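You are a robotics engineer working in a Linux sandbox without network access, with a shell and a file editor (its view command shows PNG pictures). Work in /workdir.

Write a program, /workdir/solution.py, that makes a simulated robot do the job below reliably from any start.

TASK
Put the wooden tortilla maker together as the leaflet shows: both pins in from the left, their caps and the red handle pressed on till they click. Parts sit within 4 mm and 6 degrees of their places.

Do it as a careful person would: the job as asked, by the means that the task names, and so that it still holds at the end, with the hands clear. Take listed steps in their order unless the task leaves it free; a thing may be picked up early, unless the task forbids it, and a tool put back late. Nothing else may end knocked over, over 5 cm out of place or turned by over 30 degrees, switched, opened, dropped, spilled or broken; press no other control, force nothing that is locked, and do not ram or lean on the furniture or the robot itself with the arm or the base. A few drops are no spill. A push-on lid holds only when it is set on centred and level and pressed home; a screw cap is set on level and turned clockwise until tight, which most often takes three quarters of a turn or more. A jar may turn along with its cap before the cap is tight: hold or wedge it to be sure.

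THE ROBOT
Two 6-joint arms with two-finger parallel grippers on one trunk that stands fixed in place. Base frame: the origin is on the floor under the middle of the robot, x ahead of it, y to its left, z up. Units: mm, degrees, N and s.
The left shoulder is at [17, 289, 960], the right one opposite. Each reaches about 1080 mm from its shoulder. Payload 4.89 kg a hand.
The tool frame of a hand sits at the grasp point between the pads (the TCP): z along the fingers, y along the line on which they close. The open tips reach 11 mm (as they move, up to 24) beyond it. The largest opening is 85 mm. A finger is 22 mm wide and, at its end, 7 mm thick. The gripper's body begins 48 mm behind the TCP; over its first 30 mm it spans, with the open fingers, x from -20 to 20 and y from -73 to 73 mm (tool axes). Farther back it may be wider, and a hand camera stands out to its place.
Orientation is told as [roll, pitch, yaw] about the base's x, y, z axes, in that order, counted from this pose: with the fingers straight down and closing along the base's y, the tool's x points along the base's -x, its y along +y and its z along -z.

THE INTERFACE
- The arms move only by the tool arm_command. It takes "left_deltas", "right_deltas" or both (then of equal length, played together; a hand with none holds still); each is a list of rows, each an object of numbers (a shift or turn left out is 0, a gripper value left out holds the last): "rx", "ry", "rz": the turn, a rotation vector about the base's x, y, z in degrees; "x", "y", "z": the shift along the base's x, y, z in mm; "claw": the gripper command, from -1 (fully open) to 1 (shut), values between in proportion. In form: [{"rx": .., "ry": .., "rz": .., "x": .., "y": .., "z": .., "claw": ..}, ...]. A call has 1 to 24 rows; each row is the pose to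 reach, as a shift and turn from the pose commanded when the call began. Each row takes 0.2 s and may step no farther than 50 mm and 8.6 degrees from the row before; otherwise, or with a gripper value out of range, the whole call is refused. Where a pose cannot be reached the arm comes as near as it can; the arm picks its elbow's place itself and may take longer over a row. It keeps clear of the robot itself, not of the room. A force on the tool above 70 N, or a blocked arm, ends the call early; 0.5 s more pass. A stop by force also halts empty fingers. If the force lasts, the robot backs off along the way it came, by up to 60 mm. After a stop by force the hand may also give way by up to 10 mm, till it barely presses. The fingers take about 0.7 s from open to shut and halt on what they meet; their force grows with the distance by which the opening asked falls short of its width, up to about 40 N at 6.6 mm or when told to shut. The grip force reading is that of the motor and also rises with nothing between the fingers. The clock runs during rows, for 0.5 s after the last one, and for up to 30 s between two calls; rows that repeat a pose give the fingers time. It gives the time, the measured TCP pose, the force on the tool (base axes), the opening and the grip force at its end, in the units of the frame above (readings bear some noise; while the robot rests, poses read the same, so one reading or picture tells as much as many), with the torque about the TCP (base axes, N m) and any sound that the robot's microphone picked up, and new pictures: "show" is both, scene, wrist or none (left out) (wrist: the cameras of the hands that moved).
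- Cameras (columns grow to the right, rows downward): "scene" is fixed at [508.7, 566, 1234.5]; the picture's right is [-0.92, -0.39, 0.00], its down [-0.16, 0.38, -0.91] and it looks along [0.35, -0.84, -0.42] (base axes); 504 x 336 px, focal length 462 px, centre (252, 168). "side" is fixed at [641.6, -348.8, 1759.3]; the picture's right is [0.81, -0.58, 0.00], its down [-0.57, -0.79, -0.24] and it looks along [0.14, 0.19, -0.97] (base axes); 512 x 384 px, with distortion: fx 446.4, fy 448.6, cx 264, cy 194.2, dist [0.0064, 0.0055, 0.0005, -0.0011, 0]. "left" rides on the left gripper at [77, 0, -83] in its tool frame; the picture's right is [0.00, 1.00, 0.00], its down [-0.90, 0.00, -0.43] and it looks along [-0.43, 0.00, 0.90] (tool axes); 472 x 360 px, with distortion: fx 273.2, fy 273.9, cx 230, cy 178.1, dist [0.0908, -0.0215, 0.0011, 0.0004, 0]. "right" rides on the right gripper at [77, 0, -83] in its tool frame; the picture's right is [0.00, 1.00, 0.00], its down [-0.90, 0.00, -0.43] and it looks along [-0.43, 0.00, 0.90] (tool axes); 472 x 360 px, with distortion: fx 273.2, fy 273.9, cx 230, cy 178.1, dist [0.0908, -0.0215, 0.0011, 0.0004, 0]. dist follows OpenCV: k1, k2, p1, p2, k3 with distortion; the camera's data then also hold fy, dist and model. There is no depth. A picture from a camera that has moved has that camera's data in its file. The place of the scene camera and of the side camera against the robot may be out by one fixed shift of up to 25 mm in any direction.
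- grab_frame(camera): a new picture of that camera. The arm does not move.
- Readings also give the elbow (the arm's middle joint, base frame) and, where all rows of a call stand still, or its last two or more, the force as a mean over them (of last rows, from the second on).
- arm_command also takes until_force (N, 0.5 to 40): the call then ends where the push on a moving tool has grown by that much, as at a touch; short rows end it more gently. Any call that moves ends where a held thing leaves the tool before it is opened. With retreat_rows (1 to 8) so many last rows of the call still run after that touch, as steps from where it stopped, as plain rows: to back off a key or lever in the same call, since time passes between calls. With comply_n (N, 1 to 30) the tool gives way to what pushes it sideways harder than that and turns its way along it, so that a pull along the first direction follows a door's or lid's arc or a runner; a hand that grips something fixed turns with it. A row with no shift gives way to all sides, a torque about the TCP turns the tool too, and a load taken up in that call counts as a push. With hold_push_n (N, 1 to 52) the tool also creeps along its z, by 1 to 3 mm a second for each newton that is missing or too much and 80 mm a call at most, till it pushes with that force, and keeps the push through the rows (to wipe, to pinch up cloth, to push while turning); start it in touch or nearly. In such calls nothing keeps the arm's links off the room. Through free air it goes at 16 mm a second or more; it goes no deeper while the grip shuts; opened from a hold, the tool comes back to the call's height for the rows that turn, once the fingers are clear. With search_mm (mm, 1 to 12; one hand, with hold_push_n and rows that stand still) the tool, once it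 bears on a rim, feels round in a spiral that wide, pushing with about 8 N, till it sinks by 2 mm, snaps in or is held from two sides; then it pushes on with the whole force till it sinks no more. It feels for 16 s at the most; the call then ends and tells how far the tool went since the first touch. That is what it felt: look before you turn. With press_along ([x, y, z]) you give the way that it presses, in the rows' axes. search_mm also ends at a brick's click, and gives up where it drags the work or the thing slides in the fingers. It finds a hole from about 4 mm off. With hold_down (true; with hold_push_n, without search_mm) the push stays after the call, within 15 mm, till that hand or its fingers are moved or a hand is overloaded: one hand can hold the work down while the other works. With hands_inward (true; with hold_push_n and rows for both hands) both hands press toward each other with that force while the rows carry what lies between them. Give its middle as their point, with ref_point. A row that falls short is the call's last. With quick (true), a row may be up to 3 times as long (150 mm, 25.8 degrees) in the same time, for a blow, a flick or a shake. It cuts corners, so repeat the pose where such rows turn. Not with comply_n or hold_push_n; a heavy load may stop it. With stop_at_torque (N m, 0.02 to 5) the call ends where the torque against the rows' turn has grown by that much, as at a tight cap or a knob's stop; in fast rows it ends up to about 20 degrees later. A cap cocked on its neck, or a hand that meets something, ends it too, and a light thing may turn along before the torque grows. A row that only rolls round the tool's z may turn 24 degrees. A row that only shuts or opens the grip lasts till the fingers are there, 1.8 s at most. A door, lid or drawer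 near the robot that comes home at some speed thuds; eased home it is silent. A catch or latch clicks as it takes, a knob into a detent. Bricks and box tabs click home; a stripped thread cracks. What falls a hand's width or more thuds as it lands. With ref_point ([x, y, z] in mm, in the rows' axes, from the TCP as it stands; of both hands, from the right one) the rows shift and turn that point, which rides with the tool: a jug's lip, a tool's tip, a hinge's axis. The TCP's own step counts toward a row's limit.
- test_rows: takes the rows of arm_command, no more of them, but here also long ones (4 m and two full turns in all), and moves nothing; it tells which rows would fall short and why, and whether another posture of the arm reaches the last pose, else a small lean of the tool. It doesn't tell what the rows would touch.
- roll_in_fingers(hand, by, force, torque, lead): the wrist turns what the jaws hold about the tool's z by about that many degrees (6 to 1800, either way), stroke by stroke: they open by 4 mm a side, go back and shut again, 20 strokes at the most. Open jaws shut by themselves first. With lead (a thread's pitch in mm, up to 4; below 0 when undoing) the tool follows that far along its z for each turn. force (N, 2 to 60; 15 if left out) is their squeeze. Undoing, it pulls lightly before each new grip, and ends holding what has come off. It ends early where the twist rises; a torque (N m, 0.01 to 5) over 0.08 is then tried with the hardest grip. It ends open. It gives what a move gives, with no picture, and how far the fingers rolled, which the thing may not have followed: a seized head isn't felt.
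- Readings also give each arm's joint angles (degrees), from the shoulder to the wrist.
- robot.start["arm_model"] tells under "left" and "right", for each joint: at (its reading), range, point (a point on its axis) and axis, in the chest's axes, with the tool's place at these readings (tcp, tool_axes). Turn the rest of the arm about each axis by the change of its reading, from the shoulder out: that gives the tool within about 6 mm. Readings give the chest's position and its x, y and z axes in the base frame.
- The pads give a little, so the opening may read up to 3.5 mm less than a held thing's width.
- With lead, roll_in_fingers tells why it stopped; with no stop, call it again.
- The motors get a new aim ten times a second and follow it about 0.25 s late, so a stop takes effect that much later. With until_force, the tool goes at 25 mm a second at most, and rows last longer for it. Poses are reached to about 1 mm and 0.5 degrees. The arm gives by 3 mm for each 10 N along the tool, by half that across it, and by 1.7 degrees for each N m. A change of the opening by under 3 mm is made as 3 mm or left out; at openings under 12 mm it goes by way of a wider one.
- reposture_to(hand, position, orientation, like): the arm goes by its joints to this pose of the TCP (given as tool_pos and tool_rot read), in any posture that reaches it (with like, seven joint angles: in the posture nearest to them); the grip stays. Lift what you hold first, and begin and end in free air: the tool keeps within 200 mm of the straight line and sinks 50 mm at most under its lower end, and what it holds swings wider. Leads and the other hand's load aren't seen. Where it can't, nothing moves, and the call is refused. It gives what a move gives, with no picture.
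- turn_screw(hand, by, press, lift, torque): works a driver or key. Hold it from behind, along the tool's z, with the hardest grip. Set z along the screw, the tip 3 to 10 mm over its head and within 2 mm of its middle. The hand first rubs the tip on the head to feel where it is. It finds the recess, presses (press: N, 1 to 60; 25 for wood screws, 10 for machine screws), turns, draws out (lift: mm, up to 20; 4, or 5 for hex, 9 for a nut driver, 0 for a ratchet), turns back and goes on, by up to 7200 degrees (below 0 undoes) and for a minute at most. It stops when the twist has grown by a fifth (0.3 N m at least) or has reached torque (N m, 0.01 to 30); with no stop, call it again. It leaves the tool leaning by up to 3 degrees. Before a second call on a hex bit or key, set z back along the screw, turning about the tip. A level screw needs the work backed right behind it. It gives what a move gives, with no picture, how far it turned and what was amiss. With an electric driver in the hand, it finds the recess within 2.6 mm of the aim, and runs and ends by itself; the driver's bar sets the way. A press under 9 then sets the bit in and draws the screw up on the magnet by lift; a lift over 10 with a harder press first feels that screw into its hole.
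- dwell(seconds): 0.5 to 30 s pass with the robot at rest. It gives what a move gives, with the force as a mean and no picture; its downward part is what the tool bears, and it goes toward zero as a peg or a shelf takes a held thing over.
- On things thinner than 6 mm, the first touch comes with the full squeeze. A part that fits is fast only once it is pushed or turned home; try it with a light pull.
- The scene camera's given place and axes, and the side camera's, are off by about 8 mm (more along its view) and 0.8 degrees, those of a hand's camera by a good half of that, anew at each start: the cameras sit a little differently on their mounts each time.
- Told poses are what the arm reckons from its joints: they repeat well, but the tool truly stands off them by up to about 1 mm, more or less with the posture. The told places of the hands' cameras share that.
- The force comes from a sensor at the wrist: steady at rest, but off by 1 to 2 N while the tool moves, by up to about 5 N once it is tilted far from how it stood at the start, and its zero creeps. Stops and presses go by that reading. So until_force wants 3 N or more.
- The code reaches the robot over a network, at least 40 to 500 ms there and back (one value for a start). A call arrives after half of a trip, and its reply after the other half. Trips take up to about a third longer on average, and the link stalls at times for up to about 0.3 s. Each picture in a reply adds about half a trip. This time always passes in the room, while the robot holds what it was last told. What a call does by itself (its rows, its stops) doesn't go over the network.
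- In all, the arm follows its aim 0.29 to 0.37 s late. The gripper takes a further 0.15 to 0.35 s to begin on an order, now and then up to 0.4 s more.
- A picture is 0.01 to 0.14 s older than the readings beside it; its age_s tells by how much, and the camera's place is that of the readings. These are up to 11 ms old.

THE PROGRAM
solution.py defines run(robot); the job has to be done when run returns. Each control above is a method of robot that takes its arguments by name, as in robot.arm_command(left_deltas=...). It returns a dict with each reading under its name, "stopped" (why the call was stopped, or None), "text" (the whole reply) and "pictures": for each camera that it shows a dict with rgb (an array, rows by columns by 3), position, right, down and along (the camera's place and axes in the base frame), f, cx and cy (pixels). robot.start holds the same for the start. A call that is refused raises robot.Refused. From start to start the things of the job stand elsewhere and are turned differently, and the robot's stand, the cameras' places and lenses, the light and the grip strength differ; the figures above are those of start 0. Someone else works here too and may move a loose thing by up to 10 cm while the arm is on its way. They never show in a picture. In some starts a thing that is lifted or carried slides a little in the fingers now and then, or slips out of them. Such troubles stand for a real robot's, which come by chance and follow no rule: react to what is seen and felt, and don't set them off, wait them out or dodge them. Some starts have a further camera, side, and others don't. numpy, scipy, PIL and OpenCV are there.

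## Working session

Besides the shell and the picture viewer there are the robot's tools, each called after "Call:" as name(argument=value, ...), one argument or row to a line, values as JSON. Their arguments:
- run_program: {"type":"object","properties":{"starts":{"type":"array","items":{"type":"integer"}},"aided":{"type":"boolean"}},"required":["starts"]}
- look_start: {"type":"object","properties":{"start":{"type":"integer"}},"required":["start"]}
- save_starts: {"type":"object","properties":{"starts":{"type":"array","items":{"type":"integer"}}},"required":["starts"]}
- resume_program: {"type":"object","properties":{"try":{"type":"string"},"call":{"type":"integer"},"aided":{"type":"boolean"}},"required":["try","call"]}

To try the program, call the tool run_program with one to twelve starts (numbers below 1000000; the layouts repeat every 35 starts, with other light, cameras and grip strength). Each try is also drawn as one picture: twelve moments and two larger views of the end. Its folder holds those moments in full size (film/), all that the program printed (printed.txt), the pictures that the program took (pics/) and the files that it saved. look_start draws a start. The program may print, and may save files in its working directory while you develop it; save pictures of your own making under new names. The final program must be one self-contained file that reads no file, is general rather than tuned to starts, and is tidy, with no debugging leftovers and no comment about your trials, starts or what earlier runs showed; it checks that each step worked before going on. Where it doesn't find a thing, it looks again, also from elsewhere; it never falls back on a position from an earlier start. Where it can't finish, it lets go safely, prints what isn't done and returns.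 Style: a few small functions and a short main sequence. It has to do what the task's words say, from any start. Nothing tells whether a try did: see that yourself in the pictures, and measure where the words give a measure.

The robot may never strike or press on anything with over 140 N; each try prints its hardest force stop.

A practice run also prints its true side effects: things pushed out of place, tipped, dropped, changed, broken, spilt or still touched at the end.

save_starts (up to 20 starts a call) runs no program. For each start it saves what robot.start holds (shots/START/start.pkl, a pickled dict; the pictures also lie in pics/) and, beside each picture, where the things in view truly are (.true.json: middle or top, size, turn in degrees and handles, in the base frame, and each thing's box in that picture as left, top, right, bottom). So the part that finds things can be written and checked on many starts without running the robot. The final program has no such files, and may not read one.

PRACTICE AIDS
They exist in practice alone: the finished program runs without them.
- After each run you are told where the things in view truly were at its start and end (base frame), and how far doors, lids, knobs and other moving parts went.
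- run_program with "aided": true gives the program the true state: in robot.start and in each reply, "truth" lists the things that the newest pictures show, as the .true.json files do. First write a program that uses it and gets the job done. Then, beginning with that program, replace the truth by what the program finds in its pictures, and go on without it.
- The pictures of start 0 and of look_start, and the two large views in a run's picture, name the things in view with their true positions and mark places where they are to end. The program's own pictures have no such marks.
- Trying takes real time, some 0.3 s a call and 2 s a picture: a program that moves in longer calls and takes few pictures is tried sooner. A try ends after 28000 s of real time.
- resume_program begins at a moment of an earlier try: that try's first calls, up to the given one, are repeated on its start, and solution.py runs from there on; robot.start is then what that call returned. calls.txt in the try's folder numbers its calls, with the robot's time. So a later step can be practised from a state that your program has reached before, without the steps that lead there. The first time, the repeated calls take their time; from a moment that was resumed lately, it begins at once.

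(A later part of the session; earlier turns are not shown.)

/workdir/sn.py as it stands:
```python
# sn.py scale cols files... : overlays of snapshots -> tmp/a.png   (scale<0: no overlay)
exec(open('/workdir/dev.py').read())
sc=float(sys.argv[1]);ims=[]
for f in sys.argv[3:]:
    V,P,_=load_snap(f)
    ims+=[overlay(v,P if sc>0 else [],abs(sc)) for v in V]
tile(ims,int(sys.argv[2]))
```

View /workdir/tmp/a.png

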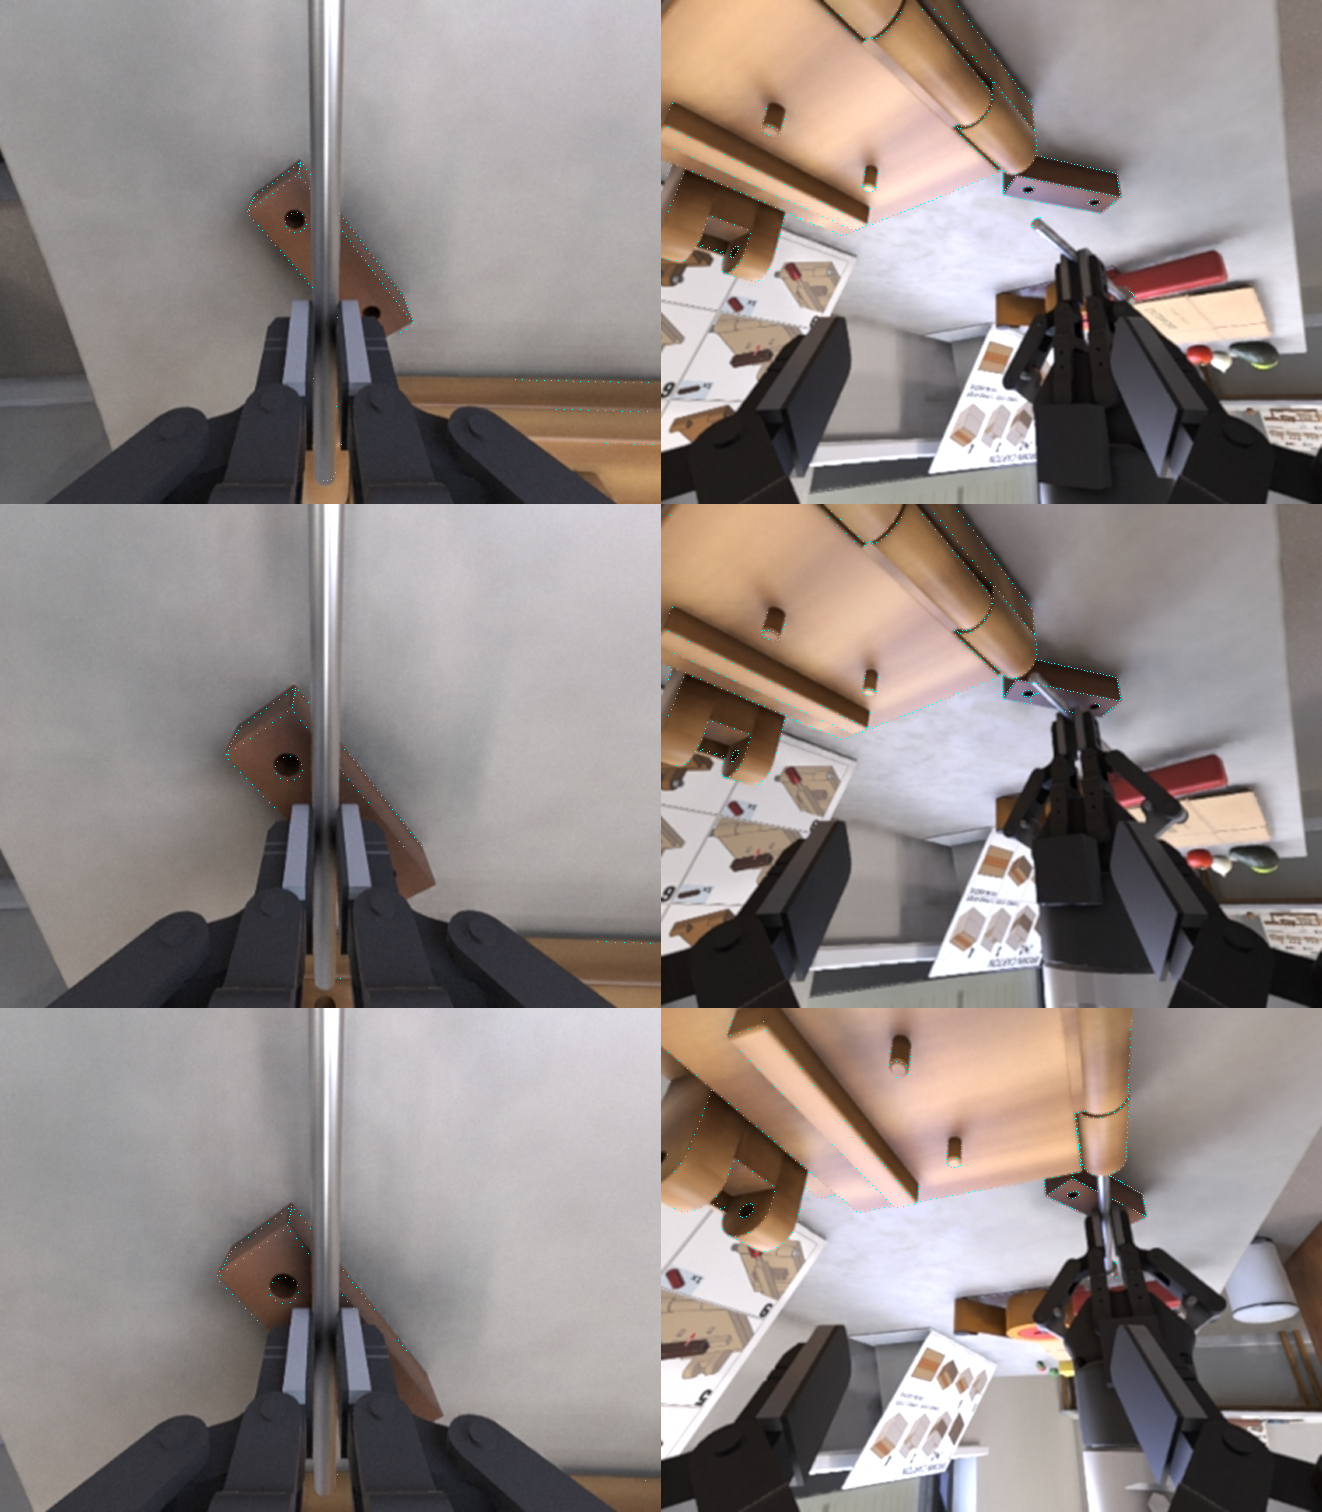

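```bash
cd /workdir; cat src/40_vision.py src/45_fit.py
```

```text
# ---------------------------------------------------------------- seeing

class Body:
    """A thing with a shape and a pose: in the base frame, or in that of the hand or the body that carries it."""

    def __init__(self, kind, T, hand=None, shape=None):
        self.name, self.kind, self.T, self.hand, self.on = kind, kind, T, hand, None
        self.shape = shape or SHAPES[kind]
        self.came_from, self.last_grip, self.shunned, self.home = None, None, None, False

    def becomes(self, kind, T):
        self.kind, self.shape, self.T = kind, SHAPES[kind], T

    def world(self, tools=None):
        return tools[self.hand] @ self.T if self.hand else self.on.T @ self.T if self.on else self.T


@functools.lru_cache(None)
def pads(width):
    tip, half = fingertip(width), width / 2
    outline = [(-11, tip - 37), (11, tip - 37), *ring(6.5, tip - 4.5, 4.5, 16)[:5], *ring(-6.5, tip - 4.5, 4.5, 16)[4:9]]
    return Shape([Prism(1, s * half, s * (half + 6.6), outline) for s in (1, -1)], spacing=2, outline_only=True)


@functools.lru_cache(None)
def gripper(width):
    """The hand without its pads; the camera's housing is the last prism."""
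    tip, half = fingertip(width), width / 2
    prisms = [box(-20, 20, -30, 30, -78, -48), Prism(2, -290, -78, ring(0, 0, 43, 8, 22.5)), box(-62, -38, -22, 22, -122, -74)]
    for s in (1, -1):
        links = [(half, tip - 36), (half + 26, tip - 32), (half + 33, tip - 45), (half / 3 + 61, -65), (half / 3 + 61, -88), (0, -88), (0, -55)]
        links = cv2.convexHull(np.float32(links))[:, 0] * (s, 1)
        prisms += [box(-10, 10, s * (half + 6.5), s * (half + 16), tip - 38, tip - 2), Prism(0, -20, 20, links)]
    return Shape(prisms + [box(38, 112, -19, 19, -128, -76)], spacing=12)


class View:
    """A picture of a hand's camera, with the poses and openings of both hands."""

    def __init__(self, picture, side, mount, tools, widths):
        self.picture, self.side, self.mount, self.tools = picture, side, mount, tools
        self.rgb = cv2.GaussianBlur(picture["rgb"].astype(np.float32), (0, 0), 0.6)
        self.told = pose(*picture["position"])
        self.told[:3, :3] = Rotation.from_matrix(np.c_[picture["right"], picture["down"], picture["along"]]).as_matrix()
        self.error = np.zeros(6)
        self.pads = {s: Body("pads", np.eye(4), s, pads(round(w, 1))) for s, w in widths.items()}
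        self.hands = [Body("gripper", np.eye(4), s, gripper(round(w))) for s, w in widths.items()] + list(self.pads.values())

    @property
    def camera(self):
        return self.told @ twist(self.mount + self.error)

    def shine(self):
        """High on narrow things that are brighter than their surroundings and rich in fine lines."""
        grey = np.log(self.rgb.mean(2) + 10)
        fine = cv2.GaussianBlur(abs(grey - cv2.GaussianBlur(grey, (0, 0), 1.5)), (0, 0), 1)
        bright = cv2.morphologyEx(grey, cv2.MORPH_TOPHAT, np.ones((31, 31), np.uint8))
        return np.sqrt(fine / (fine + 0.025) * (bright + 0.04) / (bright + 0.18))

    def project(self, points):
        c = self.picture
        local = apply(inverse(self.camera), points)
        x, y = np.moveaxis(local[..., :2] / np.maximum(local[..., 2:], 1), -1, 0)
        k1, k2, p1, p2, k3 = c.get("dist", np.zeros(5))
        r = np.minimum(x * x + y * y, 2)
        radial = 1 + r * (k1 + r * (k2 + r * k3))
        u = x * radial + 2 * p1 * x * y + p2 * (r + 2 * x * x)
        v = y * radial + 2 * p2 * x * y + p1 * (r + 2 * y * y)
        return np.where(r[..., None] < 2, np.stack([c["f"] * u + c["cx"], c.get("fy", c["f"]) * v + c["cy"]], -1), -99)

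    def place_of(self, body):
        """Where a body is; what the camera's own hand holds shares the error of this view."""
        T = body.world(self.tools)
        return self.camera @ inverse(self.told @ twist(self.mount)) @ T if body.hand == self.side else T

    def shows(self, points, bodies=(), but=None):
        """Which points lie in the picture and are hidden neither by the bodies nor by a hand."""
        uv, eye = self.project(points), self.camera[:3, 3]
        shown = ((uv > 4) & (uv < np.array(self.rgb.shape[1::-1]) - 5)).all(1)
        for body in [*bodies, *self.hands]:
            if body is not but and shown.any():
                to_body = inverse(self.place_of(body))
                own = body.kind == "gripper" and body.hand == self.side
                shown[shown] = ~body.shape.hides(apply(to_body, points[shown]), apply(to_body, eye), skip_last=own)
        return shown

    def shows_well(self, points, bodies):
        """The same without the points that the blur of a hand's outline reaches."""
        shown, camera = self.shows(points, bodies), self.camera
        blur = 6 / self.picture["f"] * norm(points - camera[:3, 3])[:, None]
        for way in (camera[:3, 0], -camera[:3, 0], camera[:3, 1]):
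            shown[shown] = self.shows((points + blur * way)[shown])
        return shown

    def sample(self, uv, image=None):
        uv = np.float32(uv)
        return cv2.remap(self.rgb if image is None else image, uv[..., 0], uv[..., 1], cv2.INTER_LINEAR, borderMode=cv2.BORDER_REPLICATE)


class Edges:
    """The edge points of a body that a view shows, and the picture's contrast across each of them."""

    def __init__(self, view, body, others):
        self.view, self.body = view, body
        T = view.place_of(body)
        index = body.shape.seen_from(apply(inverse(T), view.camera[:3, 3]))
        if body.kind in PIN_LENGTH:
            index = index[(body.shape.points[index, 0] < 0) | (abs(body.shape.tangents[index, 0]) < 0.9)]
        self.index = index[view.shows(apply(T, body.shape.points[index]), others, but=body)]

    def measure(self, reach):
        view, shape, index = self.view, self.body.shape, self.index
        T, camera = view.place_of(self.body), view.camera
        self.points = apply(T, shape.points[index])
        self.uv = view.project(self.points)
        along = unit(view.project(self.points + 0.1 * shape.tangents[index] @ T[:3, :3].T) - self.uv)
        across = np.c_[-along[:, 1], along[:, 0]]
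        local = apply(inverse(camera), self.points)
        self.rate = np.c_[across, -(across * local[:, :2]).sum(1) / local[:, 2]] * (view.picture["f"] / local[:, 2:]) @ camera[:3, :3].T
        outward = np.where((self.rate @ T[:3, :3] * (shape.n1 + shape.n2)[index]).sum(1) < 0, -1, 1)[:, None]
        across, self.rate = across * outward, self.rate * outward
        steps = np.arange(-reach - 1.25, reach + 1.3, 0.5)
        grid = self.uv[:, None] + across[:, None] * steps[:, None]
        profile = np.mean([view.sample(grid + k * along[:, None]) for k in (-2.2, -0.7, 0.7, 2.2)], axis=0)
        level = profile.mean((1, 2), keepdims=True) + 8
        light = (profile / level) ** 2.2 * np.sqrt(level * 100) / 2.2
        self.contrast = norm(light[:, 3:] - light[:, :-3])
        self.trust = np.where(self.points[:, 2] < TABLE + (4.5 if self.body.kind == "bottom board" else 1.5), 0.15, 1.0)
        self.offsets = steps[:-3] + 0.75

    def peaks(self):
        """For each point: how many pixels off the nearest clear edge lies, and how clear it is."""
        c, offsets = self.contrast, self.offsets
        merit = (c[:, 1:-1] >= c[:, 2:]) * (c[:, 1:-1] > c[:, :-2]) * np.sqrt(c[:, 1:-1]) * np.exp(-(offsets[1:-1] / offsets[-1]) ** 2)
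        i, j = np.arange(len(c)), merit.argmax(1) + 1
        before, peak, after = c[i, j - 1], c[i, j], c[i, j + 1]
        found = merit.max(1) > 0
        return found * (offsets[j] + 0.25 * (before - after) / np.minimum(before - 2 * peak + after, -1e-6)), found * np.clip((peak - 3) / 9, 0, 1)

    def slopes(self, frame):
        """Pixels across the edges for each mm and degree of a twist about a frame."""
        return np.c_[self.rate @ frame[:3, :3], np.radians(np.cross(self.points - frame[:3, 3], self.rate)) @ frame[:3, :3]]


class Shaft(Edges):
    """The middle line of a lying pin, in mm. Bright steel shows streaks all along it: its outline is where they end."""

    ACROSS = np.arange(-14, 14.1, 0.25)
    LEEWAY = 1.8

    def __init__(self, view, body, others):
        self.view, self.body = view, body
        x = np.arange(5, PIN_LENGTH[body.kind])
        shown = view.shows(apply(view.place_of(body), np.outer(x, [1, 0, 0])), others, but=body)
        self.index = x[ndimage.binary_erosion(shown, iterations=3) & (shown.sum() > 25)]
        self.trust = np.full(len(self.index), 0.4 if body.hand else 0.25)

    def sections(self, slope, length):
        """The mean brightness across pieces of about this length."""
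        grid = self.points[:, None] + (self.ACROSS + slope * self.along[:, None])[..., None] * self.rate[0]
        strip = np.log(self.view.sample(self.view.project(grid)) + 30)
        return np.array([piece.mean(0) for piece in np.array_split(strip, 1 + len(strip) // length)])

    def sharpness(self, slope):
        return (np.gradient(self.sections(slope, 200), axis=1) ** 2).sum()

    def scores(self, slope):
        contrast = norm(np.gradient(self.sections(slope, 40), axis=1)).mean(0)
        beyond = abs(np.arange(-8, 8.1, 0.25)) - 4
        bands = [abs(beyond) < 0.3, beyond < 0, (beyond > self.blur) & (beyond < self.blur + 2)]
        return np.correlate(contrast / (contrast + 0.02), sum(w * band / band.sum() for w, band in zip((0.6, 0.4, -1), bands)), "valid")

    def measure(self, reach):
        T = self.view.place_of(self.body)
        self.points, self.along = apply(T, np.outer(self.index, [1, 0, 0])), self.index - self.index.mean()
        sight = self.view.camera[:3, 3] - self.points.mean(0)
        across = unit(np.cross(T[:3, 0], sight))
        self.rate = np.tile(across * np.copysign(1, across[2]), (len(self.index), 1))
        self.blur = 0.3 + 1.3 * norm(sight) / self.view.picture["f"]
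        slope = 0.0
        for step in (0.008 + 0.003 * reach, 0.003):
            slope = max(slope + step * np.arange(-6, 7), key=self.sharpness)
        score = self.scores(slope)
        offsets = (np.arange(len(score)) - len(score) // 2) / 4
        best = np.argmax(score * np.exp(-(offsets / (self.LEEWAY * reach)) ** 2))
        self.miss, self.clarity = offsets[best] + slope * self.along, np.clip(score[best] / 0.25, 0, 1)

    def peaks(self):
        return self.miss, np.full(len(self.miss), self.clarity)


class HeldShaft(Shaft):
    """The same for a pin in the air that is seen from the side: its underside shows as a dark line."""

    LEEWAY = np.inf

    def sharpness(self, slope):
        return self.scores(slope).max()

    def scores(self, slope):
        pieces = self.sections(slope, 8).mean(2)
        far, below, under, dark, top = (np.roll(pieces, -int(4 * at), 1)[:, 28:-28] for at in (-7, -4.75, -3, -2.25, 3))
        fall, unrest = np.maximum(below - under, 0), abs(far - below)
        return (fall / (fall + 0.25) * np.clip((top - dark) / 0.1, 0, 1) - 0.5 * unrest / (unrest + 0.3)).mean(0)


FLAT = np.array([1.0, 1, 0, 0, 0, 1])
MOUNT_SPREAD = np.array([4, 4, 4, 0.4, 0.4, 0.4])
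VIEW_SPREAD = np.array([0.3, 0.3, 0.3, 0.03, 0.03, 0.03])


def pivot(body):
    """The frame about which a body is varied: between the pads if it is held, else at its middle."""
    return pose(z=16) if body.hand else body.T @ pose(*body.shape.middle)


def vary(body, by):
    frame = pivot(body)
    body.T = frame @ twist(by) @ np.linalg.solve(frame, body.T)


def body_slopes(edges, body):
    return edges.slopes(edges.view.place_of(body) @ inverse(body.T) @ pivot(body))


def gather(views, bodies, others):
    """The visible edges of the bodies and of what is mounted on them."""
    bodies = [*bodies, *(b for b in others if b.on in bodies and b not in bodies)]
    found = [Edges(view, body, others) for view in views for body in bodies]
    for view, pin in itertools.product(views, (body for body in bodies if body.kind in PIN_LENGTH)):
        if not pin.hand:
            found.append(Shaft(view, pin, others))
        elif abs(unit(apply(inverse(view.tools[pin.hand]), view.camera[:3, 3]))[1]) > 0.3:
            found.append(HeldShaft(view, pin, others))
    return [e for e in found if len(e.index) > 5]


def align(views, body, span, others=()):
    """Moves a body, within the span, to where most of its edges meet contrast."""
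    edges = [e for e in gather(views, [body], others) if not isinstance(e, Shaft)]
    if not edges:
        return
    for e in edges:
        e.measure(24)
    every = slice(None, None, 1 + sum(len(e.index) for e in edges) // 600)
    slopes = np.float32(np.concatenate([body_slopes(e, body) for e in edges])[every] * span)
    merit = np.concatenate([e.contrast / (e.contrast + 15) * e.trust[:, None] for e in edges])[every]
    best, rng = np.zeros((1, 6)), np.random.default_rng(0)
    for scale, blur in ((1, 2.0), (0.3, 1.0), (0.1, 0.5)):
        tries = np.clip(np.resize(best, (2000, 6)) + rng.uniform(-scale, scale, (2000, 6)), -1, 1)
        columns = np.clip(2 * np.float32(tries) @ slopes.T + merit.shape[1] / 2, 0, merit.shape[1] - 1).astype(np.int32)
        scores = ndimage.gaussian_filter1d(merit, blur)[np.arange(len(merit)), columns].sum(1)
        best = tries[np.argsort(-scores * (1 - 0.02 * ((tries * (span > 0)) ** 2).sum(1)))[:8]]
    vary(body, best[0] * span)


def fit(views, spreads, others=(), reaches=(3, 2, 2), calibrate=False):
    """Least squares on the edges: the bodies' poses, a small error of each view and, if asked, the cameras' mounts.

    The poses come out as the arm of the first view reckons."""
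    edges = gather(views, spreads, others)
    unknown = {**spreads, **{view: VIEW_SPREAD * (1 if calibrate else 0.5 if view.side == views[0].side else 2.5) for view in views}}
    mounts = {view.side: view.mount for view in views if calibrate}
    if calibrate:
        unknown.update({side: MOUNT_SPREAD for side in mounts})
        edges += [Edges(view, view.pads[view.side], others) for view in views]
    slot = {key: slice(6 * i, 6 * i + 6) for i, key in enumerate(unknown)}
    scale = np.concatenate(list(unknown.values()))
    total = np.zeros(len(scale))
    for reach in reaches if edges else ():
        rows, misses, weights = [], [], []
        for e in edges:
            e.measure(reach)
            miss, clarity = e.peaks()
            J = np.zeros((len(miss), len(scale)))
            for body in {e.body, e.body.on} & slot.keys():
                J[:, slot[body]] = body_slopes(e, body)
            if e.body.hand != e.view.side:
                J[:, slot[e.view]] = -e.slopes(e.view.camera)
            if calibrate:
                J[:, slot[e.view.side]] = -e.slopes(e.view.camera)
            rows.append(J * scale)
            misses.append(miss)
            weights.append(clarity * e.trust)
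        J, miss, weight, step = np.concatenate(rows), np.concatenate(misses), np.concatenate(weights), np.zeros(len(scale))
        for width in (0.5, 0.3, 0.22, 0.22):
            weighted = J.T * (0.7 * weight / (1 + ((miss - J @ step) / (width * reach)) ** 2))
            step = np.linalg.solve(weighted @ J + np.eye(len(scale)), weighted @ miss - total)
        total += step
        step *= scale
        for body in spreads:
            vary(body, step[slot[body]])
        for view in views:
            view.error += step[slot[view]]
        for side, mount in mounts.items():
            mount += step[slot[side]]


def match(views, body, others=(), rims_only=False):
    """The share of a body's visible edges that the pictures bear out."""
    hit, total = 0.0, 5.0
    for e in gather(views, [body], others):
        e.measure(2)
        miss, clarity = e.peaks()
        weight = e.trust * (body.shape.is_rim[e.index] if rims_only else 1)
        hit += weight @ (clarity * np.exp(-miss ** 2))
        total += weight.sum()
    return hit / total


def trace_pin(views, body, others, span, turns):
    """Fits a lying pin by its shine against its own shadow; returns the correlation."""
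    length, frame = PIN_LENGTH[body.kind] + HEAD, body.T @ pose(-HEAD)
    x, y = np.meshgrid(np.arange(-span - 10, length + span + 11), np.arange(-span - 20, span + 21))
    points = apply(frame, np.stack([x, y, 0 * x], -1))
    total, weights = np.zeros(x.shape), 1e-6
    for view in views:
        weight = view.shows(points.reshape(-1, 3), others, but=body).reshape(x.shape) * (300 / norm(points - view.camera[:3, 3])) ** 4
        total, weights = total + weight * view.sample(view.project(points), view.shine), weights + weight
    best = 0.0, body.T
    cells = np.stack([x - length / 2, y, 0 * x], -1)[span:-span, span:-span]
    for yaw in np.add.outer(turns, np.linspace(-1200, 1200, 25) / length).ravel():
        u, v, _ = np.moveaxis(apply(pose(length / 2, yaw=-yaw), cells), -1, 0)
        outline = np.clip(np.minimum(np.where(u < HEAD, 8.5, 4.5) - abs(v), length / 2 + 0.5 - abs(u - length / 2)) / 2 + 0.5, 0, 1)
        _, score, _, at = cv2.minMaxLoc(cv2.matchTemplate(np.float32(total / weights), np.float32(outline), cv2.TM_CCOEFF_NORMED))
        if score > best[0]:
            best = score, frame @ pose(length / 2 + at[0] - span, at[1] - span, yaw=yaw) @ pose(HEAD - length / 2)
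    body.T = best[1]
    return best[0]
```

```bash
cd /workdir; cat dev.py; cat pt.sh; cat ptest.py 2>/dev/null | head -60; ls *.py *.sh
```

```text
import glob,pickle,sys,time,json
for _f in sorted(glob.glob('/workdir/src/[1-8]*.py')): exec(compile(open(_f).read(),_f,'exec'))
NAMES={'bottom board':'bottom board','top board':'top board','pressure block':'block','wooden lever':'lever','long pin':'long pin','short pin':'short pin','pin cap':'cap','lever handle':'handle'}
def true_bodies(things):
    out=[]
    for t in things:
        k=NAMES.get(t['name'])
        if not k: continue
        x,y,z=t['centre'];w=t['yaw']
        if k=='bottom board':T=pose(x,y,740,yaw=w+90)
        elif k=='top board':T=pose(x,y,740,yaw=w+90)@pose(-82.5)
        elif k=='block':T=pose(x,y,740,yaw=w+90)
        elif k=='lever':T=pose(x,y,752,yaw=w+90)@pose(100)
        elif k=='long pin':T=pose(x,y,746.7,0,1.7,w+180)@pose(-79)
        elif k=='short pin':T=pose(x,y,747,0,3.8,w+180)@pose(-31)
        else:T=pose(x,y,z,yaw=w-90)
        out.append(Body(k,T))
    return out
def load_survey(d):
    M={'left':np.zeros(6),'right':np.zeros(6)};V=[]
    for s,p,r,t in pickle.load(open(d+'/survey.pkl','rb')):
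        V.append(View(p,s,M[s],{a:pose(*r[a+'_tool_pos'],*r[a+'_tool_rot'])@DOWN for a in M},{a:r[a+'_gripper_width'] for a in M}))
    n=int(d.split('start')[1])
    return V,true_bodies(json.load(open(f'/workdir/shots/{n%35}/pics/000_scene.true.json'))['things'])
def overlay(v,bodies,sc=2,others=None):
    o=cv2.resize(v.picture['rgb'],None,fx=sc,fy=sc,interpolation=cv2.INTER_CUBIC)
    for b in bodies:
        e=Edges(v,b,bodies if others is None else others)
        for p in v.project(apply(v.place_of(b),b.shape.points[e.index])):
            cv2.circle(o,tuple(np.round((p+.5)*sc-.5).astype(int)),int(sc>2),(0,255,255),-1)
    return o
def tile(ims,cols,f='/workdir/tmp/a.png'):
    h=max(i.shape[0] for i in ims);w=max(i.shape[1] for i in ims);W=np.zeros((-(-len(ims)//cols)*h,cols*w,3),np.uint8)
    for k,i in enumerate(ims):
        if i.ndim==2:i=np.dstack([i]*3)
        W[k//cols*h:k//cols*h+i.shape[0],k%cols*w:k%cols*w+i.shape[1]]=np.clip(i,0,255)
    cv2.imwrite(f,W[...,::-1])
def log(*a):
    if VERB: print(*a)
VERB=False
def err(b,B):
    t=min((t for t in B if t.kind==b.kind),key=lambda t:norm(t.T[:3,3]-b.T[:3,3]))
    d=apply(b.T,b.shape.middle)-apply(t.T,t.shape.middle);a=wrap(heading(b.T)-heading(t.T))
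    if b.kind in('block','cap','handle'):a=wrap(2*a)/2
    return f'{d[0]:.1f},{d[1]:.1f},{a:.0f}'
vlog=log
def truth_error(p):return ''
def survey(n):
    V,B=load_survey(f'/workdir/runs/007_start{n}')
    st=pickle.load(open(f'/workdir/shots/{n}/start.pkl','rb'))
    for v in V:
        s=v.side;C=inverse(pose(*st[s+'_tool_pos'],*st[s+'_tool_rot'])@DOWN)@View(st['pictures'][s],s,0,{},{}).told;v.tools[s]=v.told@inverse(C)
    return V,B
np.set_printoptions(precision=2, suppress=True, linewidth=200)
def delta(A, B): M = inverse(A) @ B; return "(" + " ".join(f"{v:.1f}" for v in M[:3, 3]) + " | " + " ".join(f"{v:.1f}" for v in turn_between(np.eye(4), M)) + ")"
def load_snap(f):
    vs,ps,tr=pickle.load(open(f,'rb'));V=[]
    for p,s,m,t,w,e in vs:
        v=View(p,s,m,t,w);v.error=e;V.append(v)
    P=[Body(k,T,h) for k,T,h,on in ps]
    for b,p in zip(P,ps): b.on=P[0] if p[3] else None
    return V,[p for p in P if p.T is not None],tr
def pic_views(run,names,mounts=None):
    st=pickle.load(open('/workdir/shots/0/start.pkl','rb'));V=[]
    M=mounts or {'left':np.zeros(6),'right':np.zeros(6)}
    for n in names:
        p=json.load(open(f'/workdir/runs/{run}/pics/{n}.json'));p['rgb']=cv2.imread(f'/workdir/runs/{run}/pics/{n}.png')[...,::-1];s=n.split('_')[1]
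        C=inverse(pose(*st[s+'_tool_pos'],*st[s+'_tool_rot'])@DOWN)@View(st['pictures'][s],s,0,{},{}).told
        v=View(p,s,M[s],dict(REST),{a:85 for a in M});v.tools[s]=v.told@inverse(C);V.append(v)
    return V
def surveys(run):
    import os,re
    N=sorted((f[:-5] for f in os.listdir(f'/workdir/runs/{run}/pics') if f.endswith('.json') and not f.startswith('000') and 'true' not in f),key=lambda n:int(n.split('_')[0]))
    return [N[m.start():m.end()] for m in re.finditer('rrrrrlll',''.join(n.split('_')[1][0] for n in N))]
cd /workdir; (python3 tmp/pt.py 0 $@ > tmp/o1.txt 2>&1 & python3 tmp/pt.py 1 $@ > tmp/o2.txt 2>&1; wait); cat tmp/o1.txt tmp/o2.txt | sed 's/_start/_/; s/0\./\./g'
build.sh
dev.py
kin0.py
lg.sh
lib0.py
mk.sh
mk2.sh
mock.py
mock2.py
mont.py
montp.py
pt.sh
res.sh
sn.py
solution.py
tr.py
zoom.py
```

```bash
cd /workdir; cat src/50_find.py; grep -n "hover long" runs/036_start94/log.txt; ls runs/036_start94 | grep hover | head -3
```

```text
# ---------------------------------------------------------------- finding parts on the table

CELL = 2.5
FOUND, SURE = 0.14, 0.63
SEARCH_LIMIT = (1150, 240)
LEAFLET_WIDTH = 430.0
LYING = {
    "bottom board": pose(), "top board": pose(), "block": pose(), "lever": pose(z=12), "cap": pose(z=9), "handle": pose(z=14),
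    "long pin": pose(z=8.8, pitch=1.6), "short pin": pose(z=8.8, pitch=3.7),
    "tipped lever": pose(z=12), "tipped block": pose(), "tipped cap": pose(z=8.5),
}
SEARCH = {
    "bottom board": ((0, 180, 90, 270), 20), "top board": ((0, 90, 180, 270), 24), "block": ((0,), 7), "lever": ((0, 180), 10),
    "cap": ((0, 45, 90, 135), 7), "handle": ((0, 180), 7), "long pin": ((0,), 14), "short pin": ((0,), 14),
}


def lying(kind, x, y, yaw):
    return pose(x, y, TABLE, yaw=yaw) @ LYING[kind]


def silhouette(shape, to_cells, size):
    mask = np.zeros(size, np.uint8)
    for prism in shape.prisms:
        cv2.fillConvexPoly(mask, cv2.convexHull(np.int32(np.round(to_cells(prism.corners)[:, 1::-1] * 16))), 1, shift=4)
    return mask


def grown(mask, mm):
    return cv2.distanceTransform(np.uint8(mask == 0), cv2.DIST_L2, 5) <= mm / CELL


def mean_over(image, mask):
    return cv2.filter2D(np.float32(image), -1, np.float32(mask / mask.sum()), borderType=cv2.BORDER_REPLICATE)


class TopView:
    """Pictures laid onto the table's plane, as maps of what each cell looks like."""

    def __init__(self, views, low, high, bodies=()):
        self.low = np.array(low, float)
        xy = np.stack(np.meshgrid(*(np.arange(a, b, CELL) for a, b in zip(low, high)), indexing="ij"), -1)
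        self.xy, self.size = xy, xy.shape[:2]
        points = np.insert(xy, 2, TABLE + 9, axis=2)
        layers = np.array([self.layer(view, points, bodies) for view in views])
        count = np.isfinite(layers[..., 0]).sum(0)
        ranked = np.sort(layers, axis=0)
        middle = [np.take_along_axis(ranked, np.maximum(k, 0)[None, ..., None], 0)[0] for k in ((count - 1) // 2, count // 2)]
        self.seen = count > 0
        self.red_green, self.green_blue, self.light, self.darkness, self.detail = np.moveaxis(np.nan_to_num(np.mean(middle, axis=0)), -1, 0)

    @staticmethod
    def layer(view, points, bodies):
        uv, shown = view.project(points), view.shows_well(points.reshape(-1, 3), bodies).reshape(points.shape[:2])
        log = np.log(view.rgb + 10)
        grey = log.mean(2)
        around = cv2.morphologyEx(cv2.GaussianBlur(grey, (0, 0), 1.5), cv2.MORPH_CLOSE, np.ones((41, 41), np.uint8))
        detail = abs(cv2.GaussianBlur(grey, (0, 0), 0.8) - cv2.GaussianBlur(grey, (0, 0), 2.5))
        maps = log[..., 0] - log[..., 1], log[..., 1] - log[..., 2], grey, around - grey, cv2.GaussianBlur(detail, (0, 0), 1.2)
        layer = np.dstack([view.sample(uv, cv2.GaussianBlur(m, (0, 0), 0.8)) for m in maps])
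        plain = shown & (abs(layer[..., 0] + layer[..., 1]) < 0.4)
        if plain.any():
            layer -= np.median(layer[plain], axis=0)
        return np.where(shown[..., None], layer, np.nan)

    def cells(self, points):
        return (points[..., :2] - self.low) / CELL

    def covered(self, bodies):
        mask = np.zeros(self.size, bool)
        for b in bodies:
            mask |= silhouette(b.shape, lambda p: self.cells(apply(b.world(), p)), self.size) > 0
        return mask

    def likeness(self, kind):
        def ramp(value, start, end):
            return np.clip((value - start) / (end - start), 0, 1)
        warm, red = self.red_green + self.green_blue, self.red_green - self.green_blue
        if kind == "handle":
            return ramp(red, 0.2, 0.6)
        if kind == "block":
            return ramp(self.red_green, 0.05, 0.2) * ramp(red, -0.02, 0.08)
        if kind == "cap":
            return ramp(self.darkness, 0.15, 0.6) * ramp(self.red_green, 0.25, 0.1)
        if kind in PIN_LENGTH:
            return ramp(self.detail, 0.004, 0.04) * ramp(warm, 0.35, 0.2)
        return ramp(warm, 0.12, 0.4) * ramp(red, 0.4, 0.2)

    def guesses(self, kind, taken, count):
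        """The poses at which a part's outline best matches the map, away from the bodies already taken."""
        shape, free = SHAPES[kind], ~grown(self.covered(taken), 6) & self.seen & (self.xy < SEARCH_LIMIT).all(2)
        likeness = self.likeness(kind)
        half = int((shape.radius + 16) / CELL)
        yaws, scores = np.arange(0, 180, 45 if kind == "cap" else 4), []
        for yaw in yaws:
            inside = silhouette(shape, lambda p: apply(pose(yaw=yaw), p - shape.middle) / CELL + half, (2 * half + 1,) * 2)
            around = grown(inside, 14) & ~grown(inside, 4)
            scores.append(mean_over(likeness * free, inside) - mean_over(likeness * np.where(free, 1, 0.5), around))
        score, yaw = np.max(scores, axis=0) * free, yaws[np.argmax(scores, axis=0)]
        peaks = np.argwhere((score == ndimage.maximum_filter(score, max(7, half // 2))) & (score > 0.2))
        peaks = sorted(map(tuple, peaks), key=lambda cell: -score[cell])[:count]
        return [(score[cell], self.xy[cell], yaw[cell]) for cell in peaks]

    def table_edge(self, before):
        """Where the table begins: the strongest line across the map that lies before the given x."""
        lines = self.likeness("long pin").mean(1) * (self.xy[:, 0, 0] < before)
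        rise = np.gradient(ndimage.gaussian_filter1d(np.median(self.light, axis=1), 1.5))
        return self.xy[np.argmax(lines * (0.02 + abs(rise)) * self.seen.mean(1) ** 4), 0, 0]

    def table_end(self):
        """Where the table meets the wall: the strongest line along the map."""
        return self.xy[0, np.argmax(np.median(self.detail, axis=0)), 1]

    def leaflet(self, beyond, boards):
        """The leaflet's stand, from the bright line of its lower edge."""
        rise = np.clip(np.gradient(ndimage.gaussian_filter(self.light, 1), axis=0), -0.05, 0.05)
        rise = np.float32(rise * self.likeness("long pin") * ~grown(self.covered(boards), 15))
        best = -np.inf, None
        for yaw in range(-20, 21):
            end = np.round(apply(pose(yaw=yaw), [0, LEAFLET_WIDTH / 2 / CELL, 0])[1::-1]).astype(int)
            line = cv2.line(np.zeros((201, 201), np.float32), 100 - end, 100 + end, 1)
            score = cv2.filter2D(rise, -1, line, borderType=cv2.BORDER_CONSTANT) * (self.xy[..., 0] > beyond)
            if score.max() > best[0]:
                best = score.max(), pose(*self.xy.reshape(-1, 2)[score.argmax()], TABLE, yaw=yaw)
        half = LEAFLET_WIDTH / 2 + 30
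        return Body("leaflet", best[1], shape=Shape([Prism(1, -half, half, [(-10, 0), (130, 290), (300, 290), (300, 0)])], spacing=15))

    def clutter(self, known):
        """Large things on the table that are no part of the kit."""
        busy = np.max([self.likeness(kind) for kind in ("lever", "block", "long pin")], axis=0) > 0.6
        busy = ndimage.binary_fill_holes(busy & ~grown(self.covered(known), 20))
        labels, count = ndimage.label(grown(~grown(~busy, 13), 10))
        blobs = [np.float32(self.xy[labels == i + 1]) for i in range(count)]
        outlines = [cv2.approxPolyDP(cv2.convexHull(b), 3, True)[:, 0] for b in blobs if len(b) * CELL ** 2 > 11000]
        return [Body("clutter", pose(z=TABLE), shape=Shape([Prism(2, 0, 65, outline)], spacing=10)) for outline in outlines]


def settle(views, body, others, span):
    """Fits a part that lies on the table by its edges; returns how well it matches."""
    turn = min(25.0, np.degrees(span / body.shape.radius))
    errors = [view.error.copy() for view in views]
    for share in () if body.kind in PIN_LENGTH else (1, 0.5):
        align(views, body, FLAT * [span, span, 0, 0, 0, turn] * share, others)
    fit(views, {body: FLAT * [3, 3, 0, 0, 0, turn]}, others)
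    quality = match(views, body, others)
    for view, error in zip(views, errors):
        view.error = error
    body.T = lying(body.kind, *body.T[:2, 3], heading(body.T))
    return quality


def settle_around(views, body, others, span):
    """The same, begun anew from all sides for as long as the match is poor and that makes it better."""
    best, T = settle(views, body, others, span), body.T
    for x, y in [(-14, 0), (14, 0), (0, -14), (0, 14)] * 2:
        if best < SURE:
            body.T = T @ pose(x, y)
            quality = settle(views, body, others, 10)
            if quality > best + 0.05:
                best, T = quality, body.T
    body.T = T
    return best


def settle_any_way(views, body, others, turns=(0,)):
    """The same, both upright and tipped over; keeps the way in which outline and holes match best."""
    (x, y), yaw, found = body.T[:2, 3], heading(body.T), []
    for kind, turn in [(body.name, turn) for turn in turns] + [("tipped " + body.name, 0)] * (body.name in UPRIGHT):
        body.becomes(kind, lying(kind, x, y, yaw + turn))
        quality = settle(views, body, others, 4)
        found.append((quality + match(views, body, others, rims_only=True) / 2 + 0.04 * (kind == body.name), quality, kind, body.T))
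    log("  ways", *[f"{k}:{a:.2f}/{b:.2f}" for a, b, k, T in found])  #DBG
    _, quality, kind, T = max(found, key=lambda entry: entry[0])
    body.becomes(kind, T)
    return quality


def settle_pin(views, body, others, span):
    """The same for a pin that is too far away to show its outline."""
    for reach, turns in ((span, (0, 180)), (4, (0,))):
        quality = trace_pin(views, body, others, reach, turns) ** 2
        body.T = lying(body.kind, *body.T[:2, 3], heading(body.T))
    return quality


def find(body, views, top, others):
    """Sets a part's pose to its best supported place on the table; returns how well that is supported."""
    found, (turns, span), is_pin = [(0.0, 0.0, body.T)], SEARCH[body.kind], body.kind in PIN_LENGTH

    def rank(likeness, quality):
        vlog("   ", body.kind, round(likeness, 2), round(quality, 2), body.T[:2, 3].round(), round(heading(body.T)))  #DBG
        found.append((likeness * quality, likeness, body.T))
        found.sort(key=lambda entry: -entry[0])

    for likeness, (x, y), yaw in top.guesses(body.kind, [b for b in others if body not in (b, b.on) and not b.hand], 4):
        for turn in turns if 0.8 * likeness > found[0][0] else ():
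            body.T = lying(body.kind, *apply(pose(x, y, yaw=yaw + turn), -body.shape.middle)[:2], yaw + turn)
            rank(likeness, (settle_pin if is_pin else settle)(views, body, others, span))
    centre = pose(*body.shape.prisms[0].corners.mean(0))
    for (_, likeness, T), turn in [(found[0], turn) for turn in turns[1:]] + [(entry, 0) for entry in found[:4]]:
        if not is_pin and found[0][0] < SURE * likeness:
            body.T = T @ centre @ pose(yaw=turn) @ inverse(centre)
            rank(likeness, settle_around(views, body, others, 5))
    body.T = found[0][2]
    return found[0][0]


class Scene:
    """The parts of the kit and what else stands on the table."""

    AREA = (540, -720), (1220, 300)

    def __init__(self):
        self.parts = [Body(kind, None) for kind in ("bottom board", "top board", "lever", "handle", "block", "cap", "cap", "long pin", "short pin")]
        self.base = self.parts[0]
        self.fixtures, self.edge, self.wall = [], None, -np.inf

    @property
    def bodies(self):
        return [part for part in self.parts if part.T is not None] + self.fixtures

    def group(self, part):
        return [part] + [other for other in self.parts if other.on is part]

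    def map_room(self, views):
        """Calibrates the cameras on the fingers and the boards, and finds the table's edge and what is in the way."""
        fit(views, {}, reaches=(22, 16, 12, 8, 5, 3, 2), calibrate=True)
        top, boards = TopView(views, *self.AREA), []
        for board in self.parts[:2]:
            if find(board, views, top, boards) < FOUND:
                return False
            boards.append(board)
        fit(views, {board: FLAT * 5 for board in boards}, boards, (4, 3, 2, 2), calibrate=True)
        self.edge = top.table_edge(self.base.T[0, 3] - 110)
        self.wall = TopView(views, (self.edge + 20, -950), (self.edge + 200, -700)).table_end()
        self.fixtures = [Body("floor", pose(self.edge, 0, TABLE), shape=Shape([box(-400, 6, -1000, 600, -60, -50)], spacing=50)),
                         Body("wall", pose(0, self.wall, TABLE), shape=Shape([box(300, 1300, -50, 0, 0, 600)], spacing=200)),
                         top.leaflet(self.base.T[0, 3] + 60, boards)]
        self.fixtures += top.clutter(boards + self.fixtures)
        return True

    def find_on_table(self, part, views, top):
        """Sets the pose of a part, or takes it away if the part is missed. What was left half mounted stays so unless it shows elsewhere."""
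        was, part.on = (part.T, part.on), None
        part.becomes(part.name, part.T)
        merit = find(part, views, top, self.bodies)
        log("found", part.kind, round(merit, 2), truth_error(part))  #DBG
        if merit < (0.4 if was[1] else FOUND):
            part.T, part.on = was if was[1] or part is self.base else (None, None)
        elif part.name in UPRIGHT:
            settle_any_way(views, part, self.bodies)
        return merit >= FOUND

    def find_all(self, views):
        """Looks for the bottom board and for every part that is not yet home; tells whether all are found."""
        wanted = sorted((part for part in self.parts if not part.home), key=lambda part: bool(part.on))
        for part in wanted[1:]:
            part.T = part.T if part.on else None
        for thin in (False, True):
            top = TopView(views, *self.AREA, self.bodies if thin else ())
            for part in wanted:
                if (part.kind in PIN_LENGTH) == thin and not self.find_on_table(part, views, top) and part is self.base:
                    return False
        return all(part.T is not None for part in wanted)

    def gap(self, shape, T, ignore=()):
        """How far a shape at a pose stays from what stands on the table."""
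        standing = [b for b in self.bodies if not b.hand and b not in ignore]
        return min([gap_between(shape, T, b.shape, b.world()) for b in standing], default=FAR)

    def has_room(self, part, T, margin):
        return apply(T, part.shape.corners)[:, 0].min() > self.edge + 2 * margin and self.gap(part.shape, T, self.group(part)) > margin
34:[124] hover long pin 0.78 (-16.2 -0.4 -0.5 | 0.0 0.0 -0.1)
50:[190] hover long pin 0.64 (-0.6 -0.4 -0.0 | 0.0 0.0 -0.5)
s002_hover.pkl
s006_hover.pkl
s008_hover.pkl
```

```bash
cd /workdir; python sn.py 1.4 2 runs/036_start91/s006* runs/036_start91/s008* runs/036_start94/s006* runs/036_start94/s008*; cat tmp/pt.py
```

```text
# perturbation test of held-pin location
exec(open('/workdir/dev.py').read())
import types
def snap(*a):pass
for f in sys.argv[2:]: exec(open(f).read())
F=[f for f in sorted(glob.glob('runs/02[145]_start*/s*pin.pkl'))];rng=np.random.default_rng(1);out=[];t0=time.time()
for f in F[int(sys.argv[1])::2]:
    V,P,tr=load_snap(f);p=next((b for b in P if b.hand),None)
    if p is None or len(V)<2: continue
    job=types.SimpleNamespace(scene=types.SimpleNamespace(base=P[0],bodies=P));L=PIN_LENGTH[p.kind];ref=p.T;tool=V[0].tools[p.hand]
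    if p.kind=='long pin' and ('025_start42' in f or '025_start61' in f):
        t=next(t for t in tr if t['name']==p.kind);W=tool@p.T;c=apply(W,(79,0,0));ax=unit(W[:3,0]*[1,1,0])
        c=c+ax*((t['centre']-c)@ax);c[2]=t['centre'][2]
        ref=inverse(tool)@pose(*c,yaw=heading(W))@pose(pitch=t['tilt']-90)@pose(-79)
    res=[];B=P[0].T;E0=[v.error.copy() for v in V]
    for k in range(5):
        p.T=ref;P[0].T=B
        for v,e in zip(V,E0): v.error=e.copy()
        if k: vary(p,rng.uniform(-1,1,6)*[6,0,5,0,7,0])
        q=locate(job,V,p,HELD,SLID);M=inverse(ref)@p.T;tip=apply(M,(L,0,0))-(L,0,0);tilt=np.degrees(M[2,0])
        ok=norm(tip[1:])<1.6 and abs(tilt)<1.6 and abs(tip[0])<4;out.append((ok,q,k))
        if not ok: res.append(f'{k}:{q:.2f}({tip[0]:.0f},{tip[2]:.0f},{tilt:.0f})')
    if res: print(f[5:-4],*res)
o=np.array(out);print('ok',o[:,0].mean().round(2),len(o),'q ok',np.percentile(o[o[:,0]>0,1],[0,10,50]),'q bad',np.percentile(np.r_[0,o[o[:,0]==0,1]],[50,100]),round(time.time()-t0))
```

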